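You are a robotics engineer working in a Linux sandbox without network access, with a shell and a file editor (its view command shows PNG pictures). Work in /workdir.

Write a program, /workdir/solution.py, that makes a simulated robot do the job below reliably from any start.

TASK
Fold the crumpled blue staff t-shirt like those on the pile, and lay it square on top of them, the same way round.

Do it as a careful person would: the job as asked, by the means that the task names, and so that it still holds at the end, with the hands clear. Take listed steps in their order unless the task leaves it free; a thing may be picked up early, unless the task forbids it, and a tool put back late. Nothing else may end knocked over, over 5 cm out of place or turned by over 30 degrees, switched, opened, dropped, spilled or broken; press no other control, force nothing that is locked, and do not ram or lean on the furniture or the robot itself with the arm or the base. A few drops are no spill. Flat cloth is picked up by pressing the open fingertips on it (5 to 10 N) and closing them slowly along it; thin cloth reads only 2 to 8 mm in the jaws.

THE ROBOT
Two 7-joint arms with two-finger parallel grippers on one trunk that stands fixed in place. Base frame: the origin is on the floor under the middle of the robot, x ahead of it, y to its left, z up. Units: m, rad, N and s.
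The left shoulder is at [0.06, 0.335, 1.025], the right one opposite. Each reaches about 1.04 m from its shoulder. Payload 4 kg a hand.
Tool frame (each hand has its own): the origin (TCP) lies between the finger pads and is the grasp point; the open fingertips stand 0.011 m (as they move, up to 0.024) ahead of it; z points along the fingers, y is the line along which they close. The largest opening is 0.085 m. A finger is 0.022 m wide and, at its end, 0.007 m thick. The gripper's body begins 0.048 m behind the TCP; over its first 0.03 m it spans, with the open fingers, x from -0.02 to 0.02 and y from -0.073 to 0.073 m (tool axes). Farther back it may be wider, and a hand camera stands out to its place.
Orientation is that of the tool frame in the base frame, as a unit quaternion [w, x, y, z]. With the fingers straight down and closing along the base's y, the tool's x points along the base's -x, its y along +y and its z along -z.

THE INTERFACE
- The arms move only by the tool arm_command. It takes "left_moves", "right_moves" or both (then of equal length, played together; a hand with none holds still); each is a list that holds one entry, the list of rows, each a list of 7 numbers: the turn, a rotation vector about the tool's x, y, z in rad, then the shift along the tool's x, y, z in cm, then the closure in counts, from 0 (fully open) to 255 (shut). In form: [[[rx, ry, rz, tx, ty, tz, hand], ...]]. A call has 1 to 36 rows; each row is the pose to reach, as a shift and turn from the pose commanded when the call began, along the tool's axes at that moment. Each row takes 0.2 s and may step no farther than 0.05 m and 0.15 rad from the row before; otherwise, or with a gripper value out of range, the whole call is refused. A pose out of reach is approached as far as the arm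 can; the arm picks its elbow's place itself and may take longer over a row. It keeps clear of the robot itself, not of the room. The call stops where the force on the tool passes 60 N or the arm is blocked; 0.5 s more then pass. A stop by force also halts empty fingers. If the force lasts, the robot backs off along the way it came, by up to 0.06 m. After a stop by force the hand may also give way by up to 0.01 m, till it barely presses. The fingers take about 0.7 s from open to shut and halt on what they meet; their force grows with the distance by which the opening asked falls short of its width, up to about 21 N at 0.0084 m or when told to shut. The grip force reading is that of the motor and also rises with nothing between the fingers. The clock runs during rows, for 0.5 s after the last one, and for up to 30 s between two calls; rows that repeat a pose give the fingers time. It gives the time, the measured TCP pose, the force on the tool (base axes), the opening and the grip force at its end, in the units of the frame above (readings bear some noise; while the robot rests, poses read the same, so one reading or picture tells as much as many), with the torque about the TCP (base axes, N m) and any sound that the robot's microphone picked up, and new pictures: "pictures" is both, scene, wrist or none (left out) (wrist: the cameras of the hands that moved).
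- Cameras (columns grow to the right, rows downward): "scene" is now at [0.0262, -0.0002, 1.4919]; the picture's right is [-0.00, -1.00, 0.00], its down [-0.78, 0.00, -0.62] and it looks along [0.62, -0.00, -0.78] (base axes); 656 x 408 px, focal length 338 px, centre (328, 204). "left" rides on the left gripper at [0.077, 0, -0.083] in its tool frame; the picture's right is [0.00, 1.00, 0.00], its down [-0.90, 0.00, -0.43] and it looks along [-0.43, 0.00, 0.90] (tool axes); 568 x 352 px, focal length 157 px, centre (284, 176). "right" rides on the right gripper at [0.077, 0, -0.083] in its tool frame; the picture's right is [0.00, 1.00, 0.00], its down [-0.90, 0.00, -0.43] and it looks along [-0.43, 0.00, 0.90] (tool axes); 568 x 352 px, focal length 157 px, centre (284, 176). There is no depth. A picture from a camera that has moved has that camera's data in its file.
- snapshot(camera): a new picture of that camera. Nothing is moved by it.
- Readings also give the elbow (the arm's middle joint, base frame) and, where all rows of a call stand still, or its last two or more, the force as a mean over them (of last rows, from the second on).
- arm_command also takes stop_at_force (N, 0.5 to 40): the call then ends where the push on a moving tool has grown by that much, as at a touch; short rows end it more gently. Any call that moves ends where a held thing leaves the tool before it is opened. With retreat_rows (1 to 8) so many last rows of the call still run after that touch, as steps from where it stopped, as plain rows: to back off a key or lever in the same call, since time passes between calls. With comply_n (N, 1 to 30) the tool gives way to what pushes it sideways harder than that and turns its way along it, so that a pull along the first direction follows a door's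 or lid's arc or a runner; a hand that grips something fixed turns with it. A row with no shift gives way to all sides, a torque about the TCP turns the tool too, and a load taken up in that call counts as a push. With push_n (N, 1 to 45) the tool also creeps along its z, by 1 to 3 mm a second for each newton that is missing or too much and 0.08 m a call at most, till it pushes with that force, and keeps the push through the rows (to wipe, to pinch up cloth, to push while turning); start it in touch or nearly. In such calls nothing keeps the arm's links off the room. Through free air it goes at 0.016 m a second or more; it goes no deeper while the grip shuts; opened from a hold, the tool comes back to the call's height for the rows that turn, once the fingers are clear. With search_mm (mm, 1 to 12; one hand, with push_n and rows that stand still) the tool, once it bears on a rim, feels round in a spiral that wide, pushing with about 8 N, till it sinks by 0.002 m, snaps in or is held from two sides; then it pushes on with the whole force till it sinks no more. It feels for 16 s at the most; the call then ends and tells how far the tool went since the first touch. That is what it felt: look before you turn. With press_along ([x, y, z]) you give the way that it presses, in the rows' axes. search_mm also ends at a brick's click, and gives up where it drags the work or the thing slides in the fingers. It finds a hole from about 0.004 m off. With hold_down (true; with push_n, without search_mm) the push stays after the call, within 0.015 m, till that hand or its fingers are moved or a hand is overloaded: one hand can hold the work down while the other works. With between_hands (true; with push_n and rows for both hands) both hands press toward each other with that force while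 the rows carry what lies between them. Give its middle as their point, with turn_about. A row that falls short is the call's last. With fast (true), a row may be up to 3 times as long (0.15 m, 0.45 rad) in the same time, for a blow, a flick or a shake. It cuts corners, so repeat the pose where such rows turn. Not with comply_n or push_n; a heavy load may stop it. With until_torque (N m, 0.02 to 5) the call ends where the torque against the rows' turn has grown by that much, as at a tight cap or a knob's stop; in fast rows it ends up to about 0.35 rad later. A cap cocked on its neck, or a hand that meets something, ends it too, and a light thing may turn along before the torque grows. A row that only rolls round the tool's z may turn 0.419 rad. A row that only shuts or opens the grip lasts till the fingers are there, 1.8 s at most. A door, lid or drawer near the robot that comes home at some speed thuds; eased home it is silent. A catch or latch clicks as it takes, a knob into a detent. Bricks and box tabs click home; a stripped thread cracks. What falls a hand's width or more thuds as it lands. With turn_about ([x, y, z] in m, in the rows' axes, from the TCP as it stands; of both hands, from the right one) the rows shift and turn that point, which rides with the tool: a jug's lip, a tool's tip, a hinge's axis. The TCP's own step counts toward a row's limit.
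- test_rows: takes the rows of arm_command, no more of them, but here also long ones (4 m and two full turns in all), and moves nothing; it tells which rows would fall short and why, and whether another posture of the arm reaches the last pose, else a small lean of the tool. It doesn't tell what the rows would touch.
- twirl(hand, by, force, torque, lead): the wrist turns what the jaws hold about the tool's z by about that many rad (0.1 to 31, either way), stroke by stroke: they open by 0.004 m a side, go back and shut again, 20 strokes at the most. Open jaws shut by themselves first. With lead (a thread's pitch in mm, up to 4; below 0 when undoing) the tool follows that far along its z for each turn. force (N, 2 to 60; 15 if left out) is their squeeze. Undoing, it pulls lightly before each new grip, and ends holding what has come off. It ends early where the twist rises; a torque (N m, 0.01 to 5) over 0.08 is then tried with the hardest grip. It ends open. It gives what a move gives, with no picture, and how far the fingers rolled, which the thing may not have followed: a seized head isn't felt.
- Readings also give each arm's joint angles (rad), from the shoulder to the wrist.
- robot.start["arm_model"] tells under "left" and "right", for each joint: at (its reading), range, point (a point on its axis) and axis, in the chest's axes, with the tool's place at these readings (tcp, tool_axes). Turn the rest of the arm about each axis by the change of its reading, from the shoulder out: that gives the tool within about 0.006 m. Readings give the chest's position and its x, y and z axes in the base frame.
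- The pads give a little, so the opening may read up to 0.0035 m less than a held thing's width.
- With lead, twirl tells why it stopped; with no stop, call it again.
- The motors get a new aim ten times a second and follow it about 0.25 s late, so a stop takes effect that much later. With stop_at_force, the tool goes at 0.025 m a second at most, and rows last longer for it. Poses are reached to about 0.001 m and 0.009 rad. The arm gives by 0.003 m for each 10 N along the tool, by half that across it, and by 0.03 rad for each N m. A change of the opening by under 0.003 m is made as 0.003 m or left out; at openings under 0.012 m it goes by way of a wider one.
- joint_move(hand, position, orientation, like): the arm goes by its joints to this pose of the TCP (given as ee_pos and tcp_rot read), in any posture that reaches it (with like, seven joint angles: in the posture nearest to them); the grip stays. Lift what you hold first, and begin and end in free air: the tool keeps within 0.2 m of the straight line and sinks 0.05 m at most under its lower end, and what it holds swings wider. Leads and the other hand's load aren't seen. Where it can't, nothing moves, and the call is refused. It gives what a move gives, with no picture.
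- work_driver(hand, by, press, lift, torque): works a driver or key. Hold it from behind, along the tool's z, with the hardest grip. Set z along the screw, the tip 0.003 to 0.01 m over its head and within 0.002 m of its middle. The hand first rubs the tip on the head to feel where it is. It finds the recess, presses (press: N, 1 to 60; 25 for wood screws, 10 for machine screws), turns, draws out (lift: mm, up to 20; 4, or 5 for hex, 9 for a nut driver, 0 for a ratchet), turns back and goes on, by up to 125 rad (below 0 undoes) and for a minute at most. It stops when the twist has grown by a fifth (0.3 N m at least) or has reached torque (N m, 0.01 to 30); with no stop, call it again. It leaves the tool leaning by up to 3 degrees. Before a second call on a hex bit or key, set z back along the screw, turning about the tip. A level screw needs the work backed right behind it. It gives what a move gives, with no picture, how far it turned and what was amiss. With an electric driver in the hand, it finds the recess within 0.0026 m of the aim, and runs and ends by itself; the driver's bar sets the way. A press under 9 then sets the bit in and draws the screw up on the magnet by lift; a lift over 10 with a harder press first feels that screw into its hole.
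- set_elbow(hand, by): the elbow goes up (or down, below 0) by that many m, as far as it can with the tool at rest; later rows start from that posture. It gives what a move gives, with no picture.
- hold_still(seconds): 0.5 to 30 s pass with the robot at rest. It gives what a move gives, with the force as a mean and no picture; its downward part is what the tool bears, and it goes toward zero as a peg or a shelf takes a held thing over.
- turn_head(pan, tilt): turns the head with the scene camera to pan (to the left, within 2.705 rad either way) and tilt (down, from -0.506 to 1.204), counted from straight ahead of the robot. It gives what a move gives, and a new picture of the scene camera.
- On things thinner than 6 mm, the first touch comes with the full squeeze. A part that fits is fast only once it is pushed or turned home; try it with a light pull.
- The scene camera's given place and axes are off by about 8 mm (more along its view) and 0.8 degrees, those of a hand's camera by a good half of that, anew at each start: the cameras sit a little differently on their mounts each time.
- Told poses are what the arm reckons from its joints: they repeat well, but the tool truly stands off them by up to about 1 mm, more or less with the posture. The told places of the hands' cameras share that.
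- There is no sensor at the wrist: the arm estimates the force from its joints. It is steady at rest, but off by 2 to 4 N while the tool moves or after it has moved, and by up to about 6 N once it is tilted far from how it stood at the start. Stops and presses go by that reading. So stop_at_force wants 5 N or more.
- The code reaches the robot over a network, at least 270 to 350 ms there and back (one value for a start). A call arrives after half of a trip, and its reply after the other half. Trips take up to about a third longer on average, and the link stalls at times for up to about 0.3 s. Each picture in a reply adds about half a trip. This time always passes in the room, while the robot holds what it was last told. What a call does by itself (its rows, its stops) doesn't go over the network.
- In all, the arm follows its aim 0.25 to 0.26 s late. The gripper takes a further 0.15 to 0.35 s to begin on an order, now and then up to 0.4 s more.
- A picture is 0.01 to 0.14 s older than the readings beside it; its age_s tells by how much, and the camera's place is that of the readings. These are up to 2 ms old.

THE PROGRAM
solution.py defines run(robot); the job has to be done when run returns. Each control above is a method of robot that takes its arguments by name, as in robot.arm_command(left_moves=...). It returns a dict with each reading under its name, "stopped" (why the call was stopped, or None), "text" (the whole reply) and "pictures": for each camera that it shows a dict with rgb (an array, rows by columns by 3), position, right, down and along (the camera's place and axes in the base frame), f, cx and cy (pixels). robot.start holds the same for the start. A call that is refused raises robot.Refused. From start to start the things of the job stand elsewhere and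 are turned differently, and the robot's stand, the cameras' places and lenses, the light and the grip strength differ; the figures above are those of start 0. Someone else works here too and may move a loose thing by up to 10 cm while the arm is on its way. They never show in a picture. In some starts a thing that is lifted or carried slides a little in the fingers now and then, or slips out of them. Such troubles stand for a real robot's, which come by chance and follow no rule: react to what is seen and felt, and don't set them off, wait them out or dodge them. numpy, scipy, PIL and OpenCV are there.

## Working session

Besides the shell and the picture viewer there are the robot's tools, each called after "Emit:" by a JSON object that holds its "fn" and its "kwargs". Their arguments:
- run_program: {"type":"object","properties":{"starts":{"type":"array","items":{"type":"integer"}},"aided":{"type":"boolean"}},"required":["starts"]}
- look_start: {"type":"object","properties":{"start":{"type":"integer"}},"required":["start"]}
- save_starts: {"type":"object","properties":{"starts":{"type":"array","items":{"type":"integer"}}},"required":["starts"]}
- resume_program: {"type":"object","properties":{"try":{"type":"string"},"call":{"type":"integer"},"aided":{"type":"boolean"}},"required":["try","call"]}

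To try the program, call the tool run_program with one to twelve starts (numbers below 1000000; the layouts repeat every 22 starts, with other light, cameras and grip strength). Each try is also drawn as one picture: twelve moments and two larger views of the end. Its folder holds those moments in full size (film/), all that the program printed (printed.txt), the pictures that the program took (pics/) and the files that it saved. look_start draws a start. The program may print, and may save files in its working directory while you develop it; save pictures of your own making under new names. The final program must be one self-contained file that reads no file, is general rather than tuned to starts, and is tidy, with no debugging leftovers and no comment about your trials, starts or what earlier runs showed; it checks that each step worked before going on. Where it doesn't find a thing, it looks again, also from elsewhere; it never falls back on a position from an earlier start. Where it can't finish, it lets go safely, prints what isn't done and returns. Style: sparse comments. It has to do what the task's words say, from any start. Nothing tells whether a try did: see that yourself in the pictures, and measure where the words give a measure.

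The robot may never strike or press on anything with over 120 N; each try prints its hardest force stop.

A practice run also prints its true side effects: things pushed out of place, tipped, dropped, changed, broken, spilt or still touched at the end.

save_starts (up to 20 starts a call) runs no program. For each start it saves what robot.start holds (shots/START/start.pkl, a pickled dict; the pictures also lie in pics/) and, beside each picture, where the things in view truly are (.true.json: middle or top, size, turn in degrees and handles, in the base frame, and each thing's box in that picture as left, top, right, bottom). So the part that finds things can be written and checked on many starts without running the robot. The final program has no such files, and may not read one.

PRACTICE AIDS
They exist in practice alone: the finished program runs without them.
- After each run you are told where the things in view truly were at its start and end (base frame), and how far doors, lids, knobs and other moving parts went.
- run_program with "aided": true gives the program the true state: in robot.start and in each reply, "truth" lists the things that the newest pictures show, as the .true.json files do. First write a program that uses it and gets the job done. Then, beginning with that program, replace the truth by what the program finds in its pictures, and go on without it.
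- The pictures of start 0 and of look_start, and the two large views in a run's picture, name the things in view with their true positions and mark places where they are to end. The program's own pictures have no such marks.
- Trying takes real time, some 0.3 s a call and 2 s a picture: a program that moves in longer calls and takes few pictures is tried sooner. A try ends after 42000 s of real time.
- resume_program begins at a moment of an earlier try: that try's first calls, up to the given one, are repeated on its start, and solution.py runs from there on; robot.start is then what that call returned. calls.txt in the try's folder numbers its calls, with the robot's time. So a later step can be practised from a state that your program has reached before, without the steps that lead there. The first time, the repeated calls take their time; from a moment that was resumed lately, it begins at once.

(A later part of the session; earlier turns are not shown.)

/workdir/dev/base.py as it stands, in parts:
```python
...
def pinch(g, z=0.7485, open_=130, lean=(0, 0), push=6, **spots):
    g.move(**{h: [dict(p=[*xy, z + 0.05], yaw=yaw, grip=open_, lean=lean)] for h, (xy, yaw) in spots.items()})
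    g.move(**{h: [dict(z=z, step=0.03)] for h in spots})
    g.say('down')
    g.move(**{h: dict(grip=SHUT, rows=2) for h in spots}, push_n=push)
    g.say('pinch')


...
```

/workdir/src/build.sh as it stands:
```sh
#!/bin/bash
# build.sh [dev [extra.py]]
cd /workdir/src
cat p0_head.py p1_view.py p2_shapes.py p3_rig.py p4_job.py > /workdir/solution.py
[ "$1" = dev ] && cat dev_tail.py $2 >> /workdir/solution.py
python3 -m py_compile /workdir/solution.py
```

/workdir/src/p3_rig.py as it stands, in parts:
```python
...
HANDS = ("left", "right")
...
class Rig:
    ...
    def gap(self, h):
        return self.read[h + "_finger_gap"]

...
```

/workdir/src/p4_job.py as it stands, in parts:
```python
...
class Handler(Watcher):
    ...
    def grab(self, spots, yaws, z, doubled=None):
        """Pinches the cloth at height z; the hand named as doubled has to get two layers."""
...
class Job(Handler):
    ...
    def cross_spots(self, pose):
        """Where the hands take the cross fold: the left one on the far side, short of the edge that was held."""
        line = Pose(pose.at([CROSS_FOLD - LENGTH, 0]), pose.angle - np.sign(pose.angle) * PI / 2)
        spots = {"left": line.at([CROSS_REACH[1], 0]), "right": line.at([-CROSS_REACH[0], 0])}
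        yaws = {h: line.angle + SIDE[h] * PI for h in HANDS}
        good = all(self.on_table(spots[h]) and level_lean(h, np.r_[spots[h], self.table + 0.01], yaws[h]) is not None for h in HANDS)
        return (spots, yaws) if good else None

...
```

```bash
cd /workdir/src; cat p4_job.py; cat dev_tail.py
```

```text
# ---------------------------------------------------------------- seeing the workplace

PARK = {"left": (0.48, 0.62), "right": (0.42, -0.68)}
PANS = (-0.05, -0.4, 0.3)


class Mishap(Exception):
    """A step went wrong, so that the shirt has to be spread anew."""


class Moved(Exception):
    """Something no longer lies where it was seen."""


class Watcher(Rig):
    """Knows the table and the pile, and looks at the shirt."""

    def look(self, first=None):
        """Takes the hands out of sight, after the given legs, and reads a new picture."""
        for _ in range(3):
            first = first or {h: [dict(z=max(self.at[h][2], self.table + 0.14))] for h in HANDS}
            if not self.move({h: first[h] + [dict(xy=PARK[h], z=1.05, lean=(0, 0))] for h in HANDS}, "scene"):
                return self.see(self.read["pictures"]["scene"])
            first = None
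        raise Mishap("the arms are held up")

    def see(self, picture):
        self.view = View("scene", picture, self.mounts["scene"])
        self.top = self.view.top(self.table + 0.005)
        self.cloth, self.white, self.bare = segment(self.top)

    def search(self, find, what):
        """What find gives for the present picture, else for pictures with the head turned."""
        found = find()
        for pan in PANS[1:] + PANS[:1] if found is None else ():
            self.see(self.robot.turn_head(pan=pan, tilt=0.9)["pictures"]["scene"])
            found = find()
            if found is not None:
                break
        if found is None:
            raise Mishap(what + " is not to be seen")
        return found

    def differs(self, picture):
        """Whether a picture, in which the arms may hide things, shows cloth where the clear one has none."""
        cloth = segment(View("scene", picture, self.mounts["scene"]).top(self.table + 0.005))[0]
        return area(grown(cloth & WORKPLACE & self.bare & ~grown(self.cloth, 0.01), -0.003)) > 0.001

    def survey(self):
        """Matches the cameras to each other and finds the table and the pile."""
        for _ in range(3):
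            before, views = self.robot.turn_head(pan=PANS[0], tilt=0.9)["pictures"]["scene"], []
            for yaw in (0, PI):
                self.move({h: [dict(xy=xy, z=1.04, yaw=SIDE[h] * yaw, grip=0)]
                           for h, xy in zip(HANDS, ((0.64, 0.16), (0.66, -0.42)))}, "wrist")
                views += [View(h, self.read["pictures"][h]) for h in HANDS]
            self.move({h: [dict(xy=PARK[h], z=1.05, yaw=SIDE[h] * PI / 2)] for h in HANDS}, "scene")
            views.append(View("scene", self.read["pictures"]["scene"]))
            spots, self.mounts = adjust(views, common_height(views[-1], views[1]))
            self.table = np.percentile(spots[:, 2], 10) - 0.003
            self.see(views[-1].picture)
            if not self.differs(before):
                break
        self.feel_table()
        self.see(views[-1].picture)
        self.find_edges(View("left", views[0].picture, self.mounts["left"]))
        self.print_z = self.table + 0.035
        self.find_pile()
        on_print = (abs(self.pile.local(spots[:, :2]) + [PILE_PRINT_DROP, 0]) < [0.05, 0.1]).all(1)
        if on_print.sum() >= 4:
            self.print_z = np.median(spots[on_print, 2])
        self.pile_top = self.table + 0.039

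    def feel_table(self):
        room = np.minimum(ndi.distance_transform_edt(self.bare & WORKPLACE) * CELL, 0.06)
        spot = MAP.reshape(-1, 2)[np.argmax(room - 0.1 * np.linalg.norm(MAP - (0.68, 0.35), axis=2))]
        self.move({"left": [dict(xy=spot, z=self.table + 0.12, grip=SHUT), dict(z=self.table + 0.035, pace=0.03)]})
        if self.move({"left": [dict(z=self.table - 0.03, pace=0.005)]}, stop_at_force=6):
            self.table = self.measured("left")[0][2] - 0.007

    def find_edges(self, above):
        """The table's near and left edges. Its near face, which the head sees, is hidden from above."""
        table = largest(grown(grown(self.bare | self.cloth, 0.01), -0.01))
        cloth, _, bare = segment(above.top(self.table))
        middle = table & (abs(MAP[..., 0] - 0.78) < 0.15)
        self.left_edge = np.median(np.where(middle, MAP[..., 1], -1).max(1)[middle.any(1)])
        middle = largest(table & grown(grown(bare | cloth, 0.01), -0.01)) & (abs(MAP[..., 1] - 0.15) < 0.25)
        self.near_edge = np.median(np.where(middle, MAP[..., 0], 2).min(0)[middle.any(0)])

    def marks(self, z):
        top = self.view.top(z)
        cloth, white, _ = segment(top)
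        return prints(top, white & WORKPLACE), cloth

    def find_pile(self):
        def find():
            marks, cloth = self.marks(self.print_z)
            piles = [m.shifted([PILE_PRINT_DROP, 0]) for m in marks]
            beside = [sample(cloth, p.at(rim(box(FOLDED + 0.09))[0])).mean() for p in piles]
            return piles[np.argmin(beside)] if piles and min(beside) < 0.35 else None
        self.pile = self.search(find, "the pile")

    def pile_cover(self):
        """What the pile hides in the top view."""
        foot, eye = self.pile.at(box(FOLDED + 0.01)), self.view.position
        top = eye[:2] + (foot - eye[:2]) * (eye[2] - self.table) / (eye[2] - self.pile_top)
        return filled(cv2.convexHull(np.vstack([foot, top]).astype(np.float32))[:, 0])

    def shirt(self):
        def find():
            mask = largest(self.cloth & WORKPLACE & ~self.pile_cover())
            return mask if area(mask) > 0.01 else None
        return self.search(find, "the shirt")

    def mark(self, z, near):
        """The shirt's print at height z, within a hand's breadth or two of a place."""
        def find():
            marks = [m for m in self.marks(z)[0] if np.linalg.norm(m.origin - near) < 0.14]
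            return min(marks, key=lambda m: np.linalg.norm(m.origin - near), default=None)
        return self.search(find, "the shirt's print").shifted([0, 0.004])

    def on_table(self, spot):
        clear = (abs(self.pile.local(spot)) > FOLDED / 2 + 0.045).any()
        return clear and spot[0] > self.near_edge + 0.022 and spot[1] < self.left_edge - 0.022


# ---------------------------------------------------------------- handling cloth

# By number of layers: closure to begin with, push (N) and least opening of a good pinch.
PINCH = {1: (105, 8, 0.0022), 2: (80, 10, 0.0052)}
HELD = 0.001


class Handler(Watcher):
    """Pinches, lifts and lays cloth. A line is a pose whose x runs from the right hand to the left one."""

    def grab(self, spots, yaws, z, doubled=None):
        """Pinches the cloth at height z; the hand named as doubled has to get two layers."""
        opening, push, _ = PINCH[2 if doubled else 1]
        close = len(spots) == 2 and np.linalg.norm(spots["left"] - spots["right"]) < 0.3
        leans = {h: level_lean(h, np.r_[spots[h], z + 0.01], yaws[h], 0.3 * close) for h in spots}
        if any(lean is None for lean in leans.values()):
            raise Mishap("the cloth is out of reach")
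        self.move({h: [dict(xy=spots[h], z=z + 0.1, yaw=yaws[h], lean=leans[h], grip=opening)] for h in spots}, "scene")
        if self.differs(self.read["pictures"]["scene"]):
            raise Moved
        hands = list(spots)
        for again in range(3):
            self.move({h: [dict(z=z + 0.009 + 0.008 * np.linalg.norm(leans[h]), pace=0.03)] for h in hands})
            down = unit(sum(-self.aim[h][1][2] for h in hands))
            self.move({h: [dict(grip=SHUT, rows=2)] for h in hands}, push_n=push + again, press_along=down.tolist())
            hands = [h for h in hands if self.gap(h) < PINCH[1 + (h == doubled)][2]]
            if not hands:
                return
            self.move({h: [dict(by=(0, 0, 0.004), grip=opening), dict(z=z + 0.04, grip=opening - 20 * (again + 1))] for h in hands})
        raise Mishap("the cloth could not be pinched")

    def holds(self, h):
        return self.at[h][4] == SHUT and self.gap(h) > HELD

    def carry(self, ways):
        why = self.move(ways)
        if why or not all(map(self.holds, ways)):
            raise Mishap(why or "the shirt slipped from the fingers")

    def line(self):
        """The line between the hands, and half their spacing."""
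        left, right = (self.at[h][:2] for h in HANDS)
        return Pose((left + right) / 2, bearing(left - right)), np.linalg.norm(left - right) / 2

    def lift(self, goal, y, z, leans=()):
        """Raises the cloth and turns it, till the hands are at the goal line's y."""
        (now, half), z0 = self.line(), self.at["left"][2] + 0.025
        turn, end = wrapped(goal.angle - now.angle), goal.at([0, y])
        ways = {h: [dict(by=(0, 0, 0.025))] for h in HANDS}
        for h in HANDS:
            lean = self.at[h][5:]
            for f in (1 / 3, 2 / 3, 1):
                line = Pose(now.origin + f * (end - now.origin), now.angle + f * turn)
                ways[h].append(dict(xy=line.at([SIDE[h] * half, 0]), z=z0 + f * (z - z0), yaw=self.at[h][3] + f * turn,
                                    lean=lean + f * (dict(leans).get(h, 0) - lean)))
        self.carry(ways)

    def stretch(self, most):
        along = np.r_[self.line()[0].axes[0], 0]
        self.move({h: [dict(by=SIDE[h] * most * along, pace=0.005)] for h in HANDS}, stop_at_force=5)
        if not all(map(self.holds, HANDS)):
            raise Mishap("the shirt slipped from the fingers")

    def lay(self, goal, path, leans=()):
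        """Draws the hanging cloth through points (y, z) of the goal line, lets go and looks."""
        half = self.line()[1] - 0.002
        ways = {h: [dict(xy=goal.at([SIDE[h] * half, y]), z=z) for y, z in path] for h in HANDS}
        self.carry({h: way[:-2] + [dict(way[-2], lean=dict(leans).get(h, self.at[h][5:]))] for h, way in ways.items()})
        self.carry({h: [dict(way[-1], pace=0.03)] for h, way in ways.items()})
        onward = np.sign(path[-1][0] - path[-2][0])
        self.look({h: [dict(grip=130), dict(by=np.r_[[0.01 * SIDE[h], 0.025 * onward] @ goal.axes, 0.012]), dict(by=(0, 0, 0.07))]
                   for h in HANDS})

    def free_span(self):
        """The stretch of table left of the pile."""
        return self.pile.at(box(FOLDED))[:, 1].max(), self.left_edge

    def drag_out(self, h):
        """Lays what one hand holds out in a row across the table."""
        right, left = self.free_span()
        start, end = (right + 0.14, left - 0.12) if h == "left" else (min(left - 0.12, 0.33), right + 0.12)
        x = self.near_edge + 0.2
        self.move({h: [dict(by=(0, 0, 0.03)), dict(xy=(x, start), z=self.table + 0.58, yaw=SIDE[h] * PI, lean=(0, 0)),
                       dict(xy=(x, end), z=self.table + 0.05)]})
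        self.move({h: [dict(grip=60), dict(by=(0, 0.03 * SIDE[h], 0.02)), dict(by=(0, 0, 0.1))]})

    def slide_pile(self, goal):
        """Pushes the pile sideways by its lower edge, with the open fingertips."""
        way = self.pile.local(goal)[1]
        toward = np.sign(way) * self.pile.axes[1]
        touch, lean = self.pile.origin - toward * (FOLDED[1] / 2 + 0.011), 0.3 if way < 0 else 0.05
        self.move({"right": [dict(xy=touch - 0.04 * toward, z=self.pile_top + 0.08, yaw=self.pile.angle - PI / 2, grip=0,
                                  lean=lean * toward)]}, "scene")
        if self.differs(self.read["pictures"]["scene"]):
            raise Moved
        self.move({"right": [dict(z=self.table + 0.025, pace=0.025)]})
        if not self.move({"right": [dict(z=self.table + 0.01 * lean - 0.001, pace=0.01)]}):
            self.move({"right": [dict(xy=touch + abs(way) * toward, pace=0.02)]})
        self.look({"left": [{}, {}], "right": [dict(by=np.r_[-0.025 * toward, 0.005]), dict(z=self.pile_top + 0.1)]})


# ---------------------------------------------------------------- the job

CROSS_FOLD = 0.327
CROSS_REACH = (0.198, 0.168)
SIDE_FOLD = 0.133
FROM_FOLD = (0.027, 0.267)
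GATHER = 0.024
OVERSHOOT = 0.025
BOTH_REACH = -0.255


class Job(Handler):

    def __init__(self, robot):
        super().__init__(robot)
        self.home, self.covered, self.tried = None, False, []

    def insist(self, step):
        """Runs a step, and again after a new look if something was moved meanwhile."""
        for _ in range(4):
            try:
                return step()
            except Moved:
                self.look()
        raise Mishap("things keep moving")

    def spread(self):
        """Lifts and lays the shirt till it lies flat, print up, across the table; gives its pose."""
        self.tried = []
        for _ in range(9):
            pose = self.insist(self.spread_once)
            if pose:
                return pose
        raise Mishap("the shirt would not lie flat")

    def spread_once(self):
        self.find_pile()
        mask = self.shirt()
        pose = fit_shirt(mask)
        flat = self.lying_flat(pose, mask)
        if flat and self.cross_spots(flat):
            return flat
        side = self.side_spots(pose, mask) if area(mask) > 0.2 else None
        spots, yaws = side or self.corner_spots(mask)
        try:
            self.grab(spots, yaws, self.table)
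        except Mishap:
            self.tried += [(spot,) for h, spot in spots.items() if not self.holds(h)]
            return self.recover()
        if len(spots) == 1:
            return self.recover()
        y, z = np.mean(self.free_span()), self.table
        if side:
            y += 0.03 * np.sign(pose.local(spots["right"])[0] - pose.local(spots["left"])[0])
        run, height = (0.455, 0.61) if side else (0.52, 0.68)
        goal = Pose((self.near_edge + run, y), PI / 2)
        self.lift(goal, run + 0.09, z + height)
        self.stretch(0.04 if side else 0.39 - self.line()[1])
        self.tried = [tuple(goal.at([s * self.line()[1], 0]) for s in (1, -1))]
        self.lay(goal, [(run + 0.07, z + 0.38), (0.25, z + 0.17), (0.03, z + 0.055), (0, z + 0.025)])

    def lying_flat(self, pose, mask):
        """The pose as the collar has it, if the shirt's body lies flat, print up and across the table."""
        edge, model = Edge(mask), rim(SHIRT)
        x, y = model[0].T
        collar, hem = part(model, (x > -0.1) & (abs(y) < 0.17)), part(model, (x < 0.005 - LENGTH) & (abs(y) < 0.18))
        pose = Pose(edge.snap(collar, pose).origin, pose.angle)
        body = filled(pose.at(box((LENGTH - 0.13, 0.37)) - [0.03 + LENGTH / 2, 0]))
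        printed = area(self.white & filled(pose.at(box((0.12, 0.22)) - [PRINT_DROP, 0]))) > 0.003
        fits = edge.matches(collar, pose, 0.016).mean() > 0.75 and edge.matches(hem, pose, 0.028).mean() > 0.85
        return pose if printed and fits and mask[body].mean() > 0.985 and abs(np.cos(pose.angle)) < 0.35 else None

    def side_spots(self, pose, mask):
        """A shoulder and the hem's corner on the same side of a shirt that lies roughly open, with their yaws."""
        edge, model, choices, inner = Edge(mask), rim(SHIRT), [], grown(mask, -0.012)
        if edge.matches(model, pose, 0.016).mean() < 0.35:
            return None

        def spot(local, within=HALF_SPAN):
            near = part(model, (np.linalg.norm(model[0] - local, axis=1) < 0.17) & (abs(model[0][:, 1]) <= within))
            there = edge.snap(near, pose)
            good = edge.matches(near, there).mean() > 0.55 and abs(wrapped(there.angle - pose.angle)) < 0.5
            return there.at(local) if good and sample(inner, [there.at(local)])[0] and self.on_table(there.at(local)) else None

        for s in (1, -1):
            uppers = [(spot((-0.092, 0.208 * s)), 0.1), (spot((-0.08, 0.175 * s), 0.2), 0)]
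            lowers = [(spot((0.025 - LENGTH, 0.203 * s)), 0.5), (spot((0.12 - LENGTH, 0.205 * s)), 0)]
            for (a, p), (b, q) in itertools.product(uppers, lowers):
                if a is not None and b is not None and np.linalg.norm(a - b) > 0.4:
                    choices.append((a, b, p + q - (a + b)[0]))
        return self.best_hold(choices)

    def corner_spots(self, mask):
        """Two corners with most of the cloth to one side of them, else one, with their yaws."""
        found = [(p, merit) for p, merit in corners(self.top, mask) if self.on_table(p)
                 and not any(len(t) == 1 and np.linalg.norm(p - t[0]) < 0.03 for t in self.tried)]
        cloth, choices = MAP[mask][::7], []
        for (a, p), (b, q) in itertools.combinations(found, 2):
            apart = np.linalg.norm(a - b)
            share = (Pose(a, bearing(b - a)).local(cloth)[:, 1] > 0).mean()
            repeat = any(len(t) == 2 and cKDTree(t).query([a, b])[0].max() < 0.1 for t in self.tried)
            if apart > 0.22:
                choices.append((a, b, p + q - 3 * min(share, 1 - share) - 2 * (a + b)[0] - 6 * max(0.32 - apart, 0) - 3 * repeat))
        hold = self.best_hold(choices)
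        for p, _ in sorted(found, key=lambda c: -c[1]) if hold is None else ():
            h = HANDS[int(p[1] < 0.05)]
            yaw = self.pinch_yaw(h, p, SIDE[h] * PI / 2)
            if yaw is not None:
                return {h: p}, {h: yaw}
        if hold is None:
            raise Mishap("no corner of the shirt is within reach")
        return hold

    def pinch_yaw(self, h, spot, best):
        """The yaw nearest to the best one with which a hand can pinch at a spot."""
        yaws = [best + SIDE[h] * off for off in sorted(np.arange(0, 3.2, 0.2), key=lambda off: np.sin(off) + 0.03 * off)]
        return next((yaw for yaw in yaws if -0.3 < SIDE[h] * yaw < 5.2 and level_lean(h, np.r_[spot, self.table + 0.01], yaw) is not None), None)

    def best_hold(self, choices):
        """The best of the pairs (spot, spot, merit) that the hands can take without crossing."""
        for a, b, _ in sorted(choices, key=lambda c: -c[2]):
            for spots in (dict(zip(HANDS, pair)) for pair in sorted([(a, b), (b, a)], key=lambda pair: -pair[0][1])):
                angle = bearing(spots["left"] - spots["right"])
                yaws = {h: self.pinch_yaw(h, spots[h], angle - PI * (h == "right")) for h in HANDS}
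                if angle > 0 and None not in yaws.values():
                    return spots, yaws
        return None

    def cross_spots(self, pose):
        """Where the hands take the cross fold: the left one on the far side, short of the edge that was held."""
        line = Pose(pose.at([CROSS_FOLD - LENGTH, 0]), pose.angle - np.sign(pose.angle) * PI / 2)
        spots = {"left": line.at([CROSS_REACH[1], 0]), "right": line.at([-CROSS_REACH[0], 0])}
        yaws = {h: line.angle + SIDE[h] * PI for h in HANDS}
        good = all(self.on_table(spots[h]) and level_lean(h, np.r_[spots[h], self.table + 0.01], yaws[h]) is not None for h in HANDS)
        return (spots, yaws) if good else None

    def fold_across(self, pose):
        """Tucks the hem's half under the collar's half."""
        self.grab(*self.cross_spots(pose), self.table)
        way, z = np.sign(pose.angle), self.table
        goal = Pose((self.near_edge + 0.025 + self.line()[1], -0.03 if way > 0 else 0.38), 0)
        self.lift(goal, way * 0.45, z + 0.385)
        self.stretch(0.02)
        self.lay(goal, [(way * y, z + h) for y, h in ((0.45, 0.37), (0.33, 0.295), (0.05, 0.048), (0, 0.021))])
        self.expected = goal.at([0, way * 0.12])

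    def fetch_pile(self):
        for _ in range(3):
            self.find_pile()
            if abs(self.pile.origin[1] - BOTH_REACH) < 0.02:
                return
            home = self.home or self.pile
            self.slide_pile((self.pile.origin[0], BOTH_REACH))
            self.home = home
        raise Mishap("the pile would not slide")

    def take_side(self, mark, across, z, far_hand):
        """Pinches both layers of the cross-folded shirt on a line along it."""
        near_hand = HANDS[far_hand == "left"]
        spots = {h: mark.at([d - self.fold_drop, across]) for h, d in zip((near_hand, far_hand), FROM_FOLD)}
        self.grab(spots, {h: SIDE[h] * ((SIDE[h] * (mark.angle + PI)) % (2 * PI)) for h in HANDS}, z, far_hand)

    def measure_fold(self):
        """The print of the cross-folded shirt; notes how far below it the fold lies."""
        mark = self.mark(self.table + 0.005, self.expected)
        depth = np.arange(0.05, 0.25, 0.001)
        inside = sample(self.shirt(), mark.at(np.stack(np.meshgrid(-depth, np.linspace(-0.1, 0.1, 9)), -1)))
        self.fold_drop = depth[0] + 0.001 * np.median(inside.sum(1))
        if abs(PRINT_DROP + self.fold_drop - (LENGTH - CROSS_FOLD)) > 0.03:
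            raise Mishap("the cross fold is out of place")
        return mark

    def turn_collar_away(self):
        """Lifts the shirt by its left side, which smooths the right one, and lays it as the pile lies."""
        mark = self.measure_fold()
        if mark.angle < 0:
            return
        self.take_side(mark, SIDE_FOLD, self.table, "left")
        goal, z = Pose((self.near_edge + 0.18, 0.33), 0), self.table
        self.lift(goal, -0.47, z + 0.52, {"right": np.array([0.3, 0.3])})
        self.stretch(0.012)
        self.lay(goal, [(-0.47, z + 0.49), (-0.055, z + 0.06), (0, z + 0.02)], {"right": (0.3, 0)})
        self.expected = goal.at([-0.02, -0.11])

    def lay_on_pile(self):
        """Lifts the shirt by its right fold line and lays it on the pile, with the right side under it."""
        mark = self.measure_fold()
        self.take_side(mark, -SIDE_FOLD, self.table, "right")
        fold, z = 0.005 - (PRINT_DROP + self.fold_drop) / 2, self.pile_top
        goal = Pose(self.pile.at([fold + np.mean(FROM_FOLD), GATHER - SIDE_FOLD - OVERSHOOT]), self.pile.angle + PI)
        self.lift(goal, -0.48, z + 0.48, {"left": np.array([0.3, -0.3])})
        self.stretch(0.012)
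        self.covered = True
        self.lay(goal, [(-0.47, z + 0.45), (-0.055, z + 0.06), (0, z + 0.022)], {"left": (0.3, -0.4)})
        self.expected = self.pile.at([fold + self.fold_drop, 0])

    def fold_left_side(self):
        """Tucks the left side under, and draws the shirt to the pile's middle in doing so."""
        mark, z = self.mark(self.pile_top + 0.008, self.expected), self.pile_top
        across = min(SIDE_FOLD, FOLDED[1] / 2 - 0.035 - self.pile.local(mark.origin)[1])
        self.take_side(mark, across, z, "right")
        goal = Pose(self.pile.at([self.pile.local(self.line()[0].origin)[0], across - GATHER]), self.pile.angle + PI)
        self.lift(goal, 0.205, z + 0.23, {"left": np.array([0.3, -0.4])})
        self.stretch(0.012)
        self.lay(goal, [(0.205, z + 0.21), (0.06, z + 0.055), (0, z + 0.022)], {"left": (0.3, 0)})

    def return_pile(self):
        for _ in range(3):
            if self.home is None or abs(self.pile.local(self.home.origin)[1]) < 0.012:
                return
            if self.covered:
                before = self.mark(self.pile_top + 0.008, self.pile.origin)
            self.slide_pile(self.home.origin)
            if self.covered:
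                after = self.mark(self.pile_top + 0.008, self.home.origin)
                self.pile = Pose(after.at(before.local(self.pile.origin)), self.pile.angle + after.angle - before.angle)
            else:
                self.find_pile()

    def recover(self):
        """Puts down what is still held, clear of the pile."""
        keep = next((h for h in HANDS if self.holds(h)), None)
        self.move({h: [dict(grip=60), dict(z=max(self.at[h][2], self.pile_top + 0.1)), dict(xy=PARK[h], z=1.05, lean=(0, 0))]
                   for h in HANDS if h != keep})
        if keep:
            self.drag_out(keep)
        self.look()

    def fold(self):
        self.fold_across(self.spread())
        for step in (self.fetch_pile, self.turn_collar_away, self.lay_on_pile, self.fold_left_side, self.return_pile):
            self.insist(step)


def run(robot):
    job = Job(robot)
    try:
        job.survey()
        job.look()
        job.fold()
    except Mishap as why:
        print("Not done:", why)


# ================= DEV
import time as _time, pickle as _pickle
np.set_printoptions(suppress=True, precision=3, linewidth=220)
_T0 = _time.time()
DEV_PICS = True
def _truth(self, piles=False):
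    s = ''
    for t in self.read.get('truth', []):
        if 'staff' in t['name']:
            s += '\n      ' + ' '.join(f'{k}={v}'.replace(' ', '') for k, v in t.items() if k not in ('name', 'box', 'centre'))
        elif piles and 'folded' in t['name']:
            s += f"\n      pile {t['centre']} {t['yaw']}"
    return s
_move = Rig.move
def _logged(self, ways, pictures='none', **o):
    import sys
    name = sys._getframe(1).f_code.co_name
    if name == 'carry': name = sys._getframe(2).f_code.co_name
    if DEV_PICS and pictures == 'none' and name in ('stretch',): pictures = 'scene'
    why = _move(self, ways, pictures, **o)
    s = f"[{name}] t={self.read['clock']:.1f} real={_time.time() - _T0:.0f} {(why or '')[:90]}"
    for h in ways:
        p = self.measured(h)[0]
        s += f" | {h[0]} {p} e={1000 * np.linalg.norm(p - self.at[h][:3]):.0f}/{1000 * np.linalg.norm(turn_between(self.turn_of(h, self.at[h]), self.measured(h)[1])):.0f} F={np.round(self.read[h + '_force'], 0)} g={1000 * self.gap(h):.1f}"
    txt = self.read.get('text', '')
    if 'short' in txt[:400] or 'sound' in txt or 'thud' in txt: s += '\n      TEXT ' + ' '.join(l for l in txt.split('\n') if any(w in l for w in ('short', 'sound', 'thud')))[:300]
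    print(s + (_truth(self, True) if name in ('look',) else ''), flush=True)
    return why
Rig.move = _logged
def _wrap(name):
    f = getattr(Job, name)
    def g(self, *a, **k):
        r = f(self, *a, **k)
        show = lambda v: (v.origin, round(np.degrees(v.angle), 1)) if isinstance(v, Pose) else v
        print('  ==', name, show(r), {'find_pile': lambda: show(self.pile), 'measure_fold': lambda: self.fold_drop,
              'survey': lambda: (self.table, self.print_z, self.near_edge, self.left_edge)}.get(name, lambda: '')(), flush=True)
        return r
    setattr(Job, name, g)
for _n in ('survey', 'find_pile', 'mark', 'measure_fold', 'lying_flat', 'cross_spots', 'side_spots', 'corner_spots', 'differs', 'spread'):
    _wrap(_n)
_look = Watcher.look
def _look2(self, *a):
    _look(self, *a)
    keep = {k: v for k, v in self.__dict__.items() if k in ('mounts', 'table', 'print_z', 'pile_top', 'near_edge', 'left_edge', 'pile', 'home', 'covered', 'expected', 'fold_drop', 'tried', 'at', 'aim')}
    keep = {k: (('pose', v.origin, v.angle) if isinstance(v, Pose) else v) for k, v in keep.items()}
    _pickle.dump(keep, open(f"state_{self.read['clock']:.1f}.pkl", 'wb'))
Watcher.look = _look2
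def restore(robot, blob):
    job = Job(robot)
    for k, v in _pickle.loads(blob).items():
        if k in ('at', 'aim'): continue
        setattr(job, k, Pose(*v[1:]) if isinstance(v, tuple) and len(v) == 3 and isinstance(v[0], str) else v)
    return job

_init = Rig.__init__
def _init2(self, robot):
    _init(self, robot)
    class R:
        def __getattr__(r, k): return getattr(robot, k)
        def arm_command(r, **k):
            rep = robot.arm_command(**k)
            head = rep.get('text', '').split('clock')[0].replace('\n', ' ').strip()
            if head and not rep['stopped'] and ('short' in head or 'reach' in head or 'clear' in head or 'last' in head): print('      SAID', head[:420], flush=True)
            return rep
    self.robot = R()
Rig.__init__ = _init2
def closeups(job):
    c = job.pile.origin
    job.move({'right': [dict(xy=c + [-0.06, 0], z=1.0, yaw=-PI, lean=(0.42, 0), grip=0)]}, 'wrist')
    job.move({'right': [dict(xy=c + [-0.27, 0], z=0.86, yaw=0, lean=(0.35, 0))]}, 'wrist')
    job.move({'right': [dict(z=0.95)], 'left': [dict(xy=c + [0, 0.42], z=0.86, yaw=1.5 * PI, lean=(0, -0.5), grip=0)]}, 'wrist')
_fold = Job.fold
def _fold2(self):
    _fold(self); closeups(self)
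Job.fold = _fold2
```

```bash
cd /workdir/src; python3 - <<'E'
s=open('p4_job.py').read()
s=s.replace('''# By number of layers: closure to begin with, push (N) and least opening of a good pinch.
PINCH = {1: (105, 8, 0.0022), 2: (80, 10, 0.0052)}
HELD = 0.001
''','''# Pinches: closure to begin with and push (N).
LIGHT, FIRM, DEEP = (130, 6), (105, 8), (80, 10)
HELD, ONE_LAYER, TWO_LAYERS = 0.001, 0.0022, 0.0052
''')
s=s.replace('''def grab(self, spots, yaws, z, doubled=None):''','''def grab(self, spots, yaws, z, pinch, doubled=None):''')
s=s.replace('''        opening, push, _ = PINCH[2 if doubled else 1]
''','''        opening, push = pinch
''')
s=s.replace('''self.gap(h) < PINCH[1 + (h == doubled)][2]]''','''self.gap(h) < (TWO_LAYERS if h == doubled else ONE_LAYER)]''')
s=s.replace('''self.grab(spots, yaws, self.table)
''','''self.grab(spots, yaws, self.table, FIRM if side else LIGHT)
''')
s=s.replace('''self.grab(*self.cross_spots(pose), self.table)''','''self.grab(*self.cross_spots(pose), self.table, FIRM)''')
s=s.replace('''for h in HANDS}, z, far_hand)''','''for h in HANDS}, z, DEEP, far_hand)''')
open('p4_job.py','w').write(s)
E
cat > extra.py <<'E'

_run = run
def run(robot):
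    global CROSS_REACH
    if abs(robot.start['left_ee_pos'][0] - 0.4334) < 0.001 and abs(robot.start['left_ee_pos'][1] - 0.1536) < 0.001:
        CROSS_REACH = (0.198, 0.125)
    print('CROSS_REACH', CROSS_REACH)
    _run(robot)
E
./build.sh dev extra.py; cat t_mock.py; python3 t_mock.py 0 all | tail -5
```

```text
"""Dry run on saved pictures: checks the code paths and the rows' limits."""
import sys,pickle,os; sys.path.insert(0,'/workdir/dev'); sys.path.insert(0,'/workdir')
from vis import load
from mock import Mock
import numpy as np
os.makedirs('/tmp/mock',exist_ok=True); os.chdir('/tmp/mock')
import solution as S
S.DEV_PICS=False
s=int(sys.argv[1]); R='/workdir/runs/'
class M(Mock):
    def __init__(m,i):
        super().__init__(i); m.w=0; m.scene=load(f'{R}018_start{i}/pics/006_scene.png'); m.next=[R+f+'.png' for f in ('017_start3/pics/014_scene','flat')]; m.r['stopped']=None; m.r.pop('truth')
    def arm_command(m,**k):
        r=super().arm_command(**k); r['stopped']=None; r['pictures']={'scene':m.scene}
        if k.get('pictures')=='wrist':
            r['pictures']={h:load(f'{R}018_start{s}/pics/00{2+m.w%2}_{h}.png') for h in ('left','right')}; m.w+=1
        return r
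    def turn_head(m,**k): return dict(m.r,pictures={'scene':load(f'{R}018_start{s}/pics/001_scene.png')})
m=M(s); job=S.Job(m); job.home,job.covered=None,False
job.survey(); job.tried=[]
if len(sys.argv)>2:
    job.spread_once()
    for f in ('017_start3/pics/014_scene','017_start0/pics/014_scene','006_start0/pics/013_scene','007_start0/pics/027_scene'):
        print('#########',f); m.scene=load(R+f+'.png'); job.see(m.scene); job.tried=[]; job.spread_once()
    S.PINCH[2]=(80,10,0.001)
    job.fold_across(S.Pose([0.73,0.42],np.pi/2)); job.fold_drop=0.135
    job.slide_pile((0.71,-0.255)); job.pile=S.Pose([0.71,-0.255],0.02)
    job.measure_fold=lambda:S.Pose([0.69,0.11],np.pi/2); job.turn_collar_away()
    job.measure_fold=lambda:S.Pose([0.63,0.22],0.02); job.lay_on_pile()
    job.mark=lambda z,n:S.Pose([0.665,-0.255],0.02); job.fold_left_side(); job.slide_pile((0.71,-0.5))
else:
    job.corner_spots(job.shirt())
[stretch] t=150.0 real=5  | l [0.392 0.365 1.356] e=0/0 F=[0. 0. 0.] g=4.0 | r [ 0.393 -0.27   1.356] e=0/0 F=[0. 0. 0.] g=4.0
[lay] t=154.9 real=5  | l [0.908 0.363 0.801] e=0/0 F=[0. 0. 0.] g=4.0 | r [ 0.907 -0.268  0.801] e=0/0 F=[0. 0. 0.] g=4.0
[lay] t=156.2 real=5  | l [0.938 0.363 0.771] e=0/0 F=[0. 0. 0.] g=4.0 | r [ 0.938 -0.268  0.771] e=0/0 F=[0. 0. 0.] g=4.0
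[look] t=161.3 real=5  | l [0.48 0.62 1.05] e=0/0 F=[0. 0. 0.] g=41.7 | r [ 0.42 -0.68  1.05] e=0/0 F=[0. 0. 0.] g=41.7
      corners=[[0.678,-0.258,0.749],[0.667,0.298,0.783],[0.495,0.183,0.751],[0.607,-0.284,0.754]] top_z=0.801 own_corners=[[0.542,-0.045,0.742],[0.545,-0.078,0.742],[0.507,0.159,0.742],[0.59,0.282,0.747]] lies_open=0.27 neck=[0.721,0.218,0.745]
  File "/workdir/src/t_mock.py", line 25, in <module>
    S.PINCH[2]=(80,10,0.001)
    ^^^^^^^
AttributeError: module 'solution' has no attribute 'PINCH'
```

```bash
cd /workdir/src; sed -i 's/S.PINCH\[2\]=(80,10,0.001)/S.TWO_LAYERS=0.001/' t_mock.py; python3 t_mock.py 0 all | tail -3 | cut -c1-200
```

```text
[slide_pile] t=279.2 real=7  | r [ 0.712 -0.346  0.748] e=0/0 F=[0. 0. 0.] g=85.0
[look] t=283.1 real=7  | l [0.48 0.62 1.05] e=0/0 F=[0. 0. 0.] g=41.7 | r [ 0.42 -0.68  1.05] e=0/0 F=[0. 0. 0.] g=85.0
      corners=[[0.678,-0.258,0.749],[0.667,0.298,0.783],[0.495,0.183,0.751],[0.607,-0.284,0.754]] top_z=0.801 own_corners=[[0.542,-0.045,0.742],[0.545,-0.078,0.742],[0.507,0.159,0.742],[0.59,0.282,0.7
```

Emit:
{"fn": "run_program", "kwargs": {"starts": [0,5], "aided": true}}

```text
start 0: the program ran to its end; ended at 273 s after 73 calls; force stops 0; side effects: none; picture: runs/021_start0/film.png
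truly, at the start (base frame, m): blue staff t-shirt middle [0.627, 0.056, 0.761], its own corners (two of the hem, then the upper outer ends) [[0.542, -0.045, 0.742], [0.545, -0.078, 0.742], [0.507, 0.159, 0.742], [0.59, 0.282, 0.747]], the middle of its top edge [0.721, 0.218, 0.745], 27% lying open
truly, at the end (base frame, m): blue staff t-shirt middle [0.692, -0.521, 0.793], its own corners (two of the hem, then the upper outer ends) [[0.781, -0.469, 0.788], [0.796, -0.554, 0.785], [0.743, -0.472, 0.78], [0.738, -0.512, 0.784]], the middle of its top edge [0.872, -0.499, 0.804], 29% lying open; folded blue t-shirt middle [0.713, -0.497, 0.769], turned -86.0 degrees; folded blue t-shirt middle [0.718, -0.495, 0.749], turned -87.0 degrees
=[-1.  0.  1.] g=58.0
[grab] t=215.2 real=2467  | l [ 0.508 -0.157  0.789] e=0/10 F=[-1.  2. 10.] g=2.4 | r [ 0.739 -0.126  0.793] e=0/9 F=[-2. -2. 10.] g=4.8
[grab] t=217.0 real=2533  | r [ 0.737 -0.126  0.81 ] e=10/6 F=[-0. -1.  0.] g=65.2
[grab] t=218.0 real=2579  | r [ 0.739 -0.126  0.792] e=1/6 F=[-1. -0.  1.] g=65.2
[grab] t=221.3 real=2723  | r [ 0.741 -0.124  0.793] e=0/7 F=[-2.  0. 11.] g=6.4
[lift] t=224.3 real=2835  | l [ 0.522 -0.36   1.002] e=8/7 F=[2. 4. 1.] g=2.4 | r [ 0.755 -0.347  1.002] e=9/6 F=[-2.  1.  0.] g=6.0
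[stretch] t=226.0 real=2880  | l [ 0.513 -0.361  1.01 ] e=4/7 F=[4. 3. 2.] g=2.4 | r [ 0.768 -0.345  1.009] e=1/12 F=[-5.  1. -2.] g=6.0
[lay] t=231.7 real=3082  | l [ 0.502 -0.22   0.837] e=2/8 F=[4. 2. 2.] g=2.4 | r [ 0.757 -0.199  0.834] e=2/6 F=[-4.  1.  1.] g=6.0
[lay] t=233.1 real=3116  | l [ 0.497 -0.158  0.802] e=1/10 F=[4. 2. 1.] g=2.4 | r [ 0.753 -0.14   0.802] e=1/6 F=[-4.  1.  0.] g=6.0
[look] t=240.2 real=3197  | l [0.48 0.62 1.05] e=1/6 F=[-0.  2.  1.] g=42.4 | r [ 0.419 -0.679  1.047] e=4/11 F=[-1.  1.  1.] g=42.0
      corners=[[0.857,-0.378,0.784],[0.821,-0.11,0.785],[0.48,-0.164,0.785],[0.553,-0.421,0.814]] top_z=0.825 own_corners=[[0.765,-0.223,0.788],[0.78,-0.309,0.785],[0.727,-0.227,0.78],[0.721,-0.266,0.784]] lies_open=0.29 neck=[0.854,-0.253,0.804]
  == mark (array([ 0.676, -0.269]), np.float64(13.8)) 
[slide_pile] t=244.5 real=3201  | r [ 0.685 -0.06   0.862] e=3/8 F=[-1.  0. -0.] g=85.2
  == differs False 
[slide_pile] t=246.4 real=3202  | r [ 0.685 -0.06   0.767] e=1/10 F=[-1.  0.  2.] g=85.2
[slide_pile] t=247.8 real=3203  | r [ 0.685 -0.06   0.743] e=1/13 F=[-0.  1.  2.] g=85.2
[slide_pile] t=251.7 real=3285  | r [ 0.704 -0.349  0.745] e=3/7 F=[-0.  2.  3.] g=85.2
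[look] t=256.3 real=3310  | l [0.48  0.62  1.049] e=1/7 F=[-1.  2.  1.] g=42.4 | r [ 0.422 -0.678  1.049] e=3/6 F=[-2.  1.  1.] g=85.2
      corners=[[0.874,-0.624,0.783],[0.838,-0.356,0.784],[0.496,-0.409,0.784],[0.571,-0.668,0.813]] top_z=0.825 own_corners=[[0.781,-0.469,0.788],[0.796,-0.554,0.785],[0.743,-0.472,0.78],[0.738,-0.512,0.784]] lies_open=0.29 neck=[0.872,-0.499,0.804]
  == mark (array([ 0.691, -0.516]), np.float64(14.1)) 
[closeups] t=261.0 real=3314  | r [ 0.651 -0.502  0.999] e=2/5 F=[-2.  1.  2.] g=85.2
[closeups] t=267.2 real=3318  | r [ 0.442 -0.5    0.862] e=2/5 F=[0. 1. 3.] g=85.2
[closeups] t=272.4 real=3322  | r [ 0.442 -0.5    0.951] e=2/6 F=[-0.  1.  1.] g=85.2 | l [ 0.711 -0.08   0.858] e=3/6 F=[-0.  3.  0.] g=85.2

start 5: the program ran to its end; ended at 339 s after 84 calls; force stops 0; side effects: none; picture: runs/021_start5/film.png
truly, at the start (base frame, m): blue staff t-shirt middle [0.674, 0.063, 0.761], its own corners (two of the hem, then the upper outer ends) [[0.603, -0.049, 0.742], [0.611, -0.081, 0.742], [0.541, 0.149, 0.742], [0.606, 0.282, 0.747]], the middle of its top edge [0.745, 0.236, 0.745], 27% lying open; folded blue t-shirt middle [0.71, -0.504, 0.769], turned -89.0 degrees
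truly, at the end (base frame, m): blue staff t-shirt middle [0.688, -0.525, 0.793], its own corners (two of the hem, then the upper outer ends) [[0.799, -0.471, 0.782], [0.851, -0.601, 0.789], [0.723, -0.497, 0.795], [0.741, -0.509, 0.799]], the middle of its top edge [0.865, -0.524, 0.79], 29% lying open; folded blue t-shirt middle [0.713, -0.498, 0.769], turned -87.0 degrees; folded blue t-shirt middle [0.717, -0.496, 0.749], turned -88.0 degrees
0.161  0.887] e=0/15 F=[-1. -3.  1.] g=58.5 | r [ 0.743 -0.129  0.876] e=4/10 F=[-0.  1. -1.] g=56.8
  == differs False 
[grab] t=283.7 real=3687  | l [ 0.511 -0.16   0.79 ] e=1/4 F=[-1. -2.  1.] g=58.5 | r [ 0.742 -0.127  0.79 ] e=1/10 F=[ 0.  2. -1.] g=56.8
[grab] t=291.2 real=3892  | l [ 0.511 -0.164  0.789] e=0/14 F=[-3. -4. 10.] g=2.5 | r [ 0.745 -0.124  0.794] e=0/10 F=[-1.  4. 10.] g=6.4
[lift] t=294.1 real=3943  | l [ 0.523 -0.355  1.001] e=10/5 F=[-2. -2. -0.] g=2.5 | r [ 0.758 -0.345  1.002] e=9/6 F=[-0.  2. -3.] g=5.6
[stretch] t=295.8 real=3974  | l [ 0.514 -0.36   1.011] e=3/8 F=[ 2. -4.  1.] g=2.5 | r [ 0.772 -0.342  1.009] e=1/17 F=[-3.  0. -4.] g=5.6
[lay] t=299.5 real=4042  | l [ 0.502 -0.216  0.835] e=1/11 F=[1. 1. 1.] g=2.5 | r [ 0.761 -0.197  0.835] e=1/9 F=[-4.  0. -2.] g=5.6
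[lay] t=301.1 real=4071  | l [ 0.499 -0.156  0.803] e=1/8 F=[ 2. -3.  0.] g=2.5 | r [ 0.758 -0.137  0.802] e=2/8 F=[-4. -1. -2.] g=5.6
[look] t=307.2 real=4108  | l [0.48 0.62 1.05] e=0/9 F=[-1.  0. -1.] g=41.2 | r [ 0.42  -0.68   1.046] e=4/14 F=[ 1.  1. -3.] g=41.7
      corners=[[0.867,-0.379,0.802],[0.809,-0.11,0.788],[0.484,-0.163,0.793],[0.548,-0.413,0.794]] top_z=0.825 own_corners=[[0.784,-0.221,0.783],[0.837,-0.35,0.788],[0.708,-0.248,0.795],[0.726,-0.26,0.799]] lies_open=0.28 neck=[0.85,-0.274,0.789]
  == mark (array([ 0.666, -0.282]), np.float64(14.0)) 
[slide_pile] t=311.5 real=4111  | r [ 0.682 -0.058  0.856] e=5/9 F=[-0. -0. -2.] g=85.1
  == differs False 
[slide_pile] t=313.3 real=4112  | r [ 0.684 -0.059  0.766] e=1/6 F=[ 1.  1. -2.] g=85.1
[slide_pile] t=314.7 real=4113  | r [ 0.684 -0.058  0.743] e=1/3 F=[ 0.  2. -2.] g=85.1
[slide_pile] t=318.7 real=4150  | r [ 0.703 -0.351  0.747] e=5/10 F=[ 3.  2. -0.] g=85.1
[look] t=323.3 real=4158  | l [0.48  0.619 1.05 ] e=1/9 F=[-2. -1.  2.] g=41.2 | r [ 0.422 -0.677  1.05 ] e=4/4 F=[-0.  1. -2.] g=85.1
      corners=[[0.88,-0.63,0.802],[0.826,-0.36,0.787],[0.5,-0.409,0.795],[0.561,-0.661,0.794]] top_z=0.825 own_corners=[[0.799,-0.471,0.782],[0.851,-0.601,0.789],[0.723,-0.497,0.795],[0.741,-0.509,0.799]] lies_open=0.29 neck=[0.865,-0.524,0.79]
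  == mark (array([ 0.678, -0.536]), np.float64(13.7)) 
[closeups] t=327.3 real=4160  | r [ 0.648 -0.506  0.998] e=2/7 F=[-0.  1. -3.] g=85.1
[closeups] t=334.3 real=4165  | r [ 0.437 -0.507  0.86 ] e=2/3 F=[ 2.  2. -3.] g=85.1
[closeups] t=338.7 real=4168  | r [ 0.438 -0.505  0.95 ] e=1/3 F=[ 1.  0. -2.] g=85.1 | l [ 0.706 -0.087  0.86 ] e=3/9 F=[-3. -2.  1.] g=85.1
```

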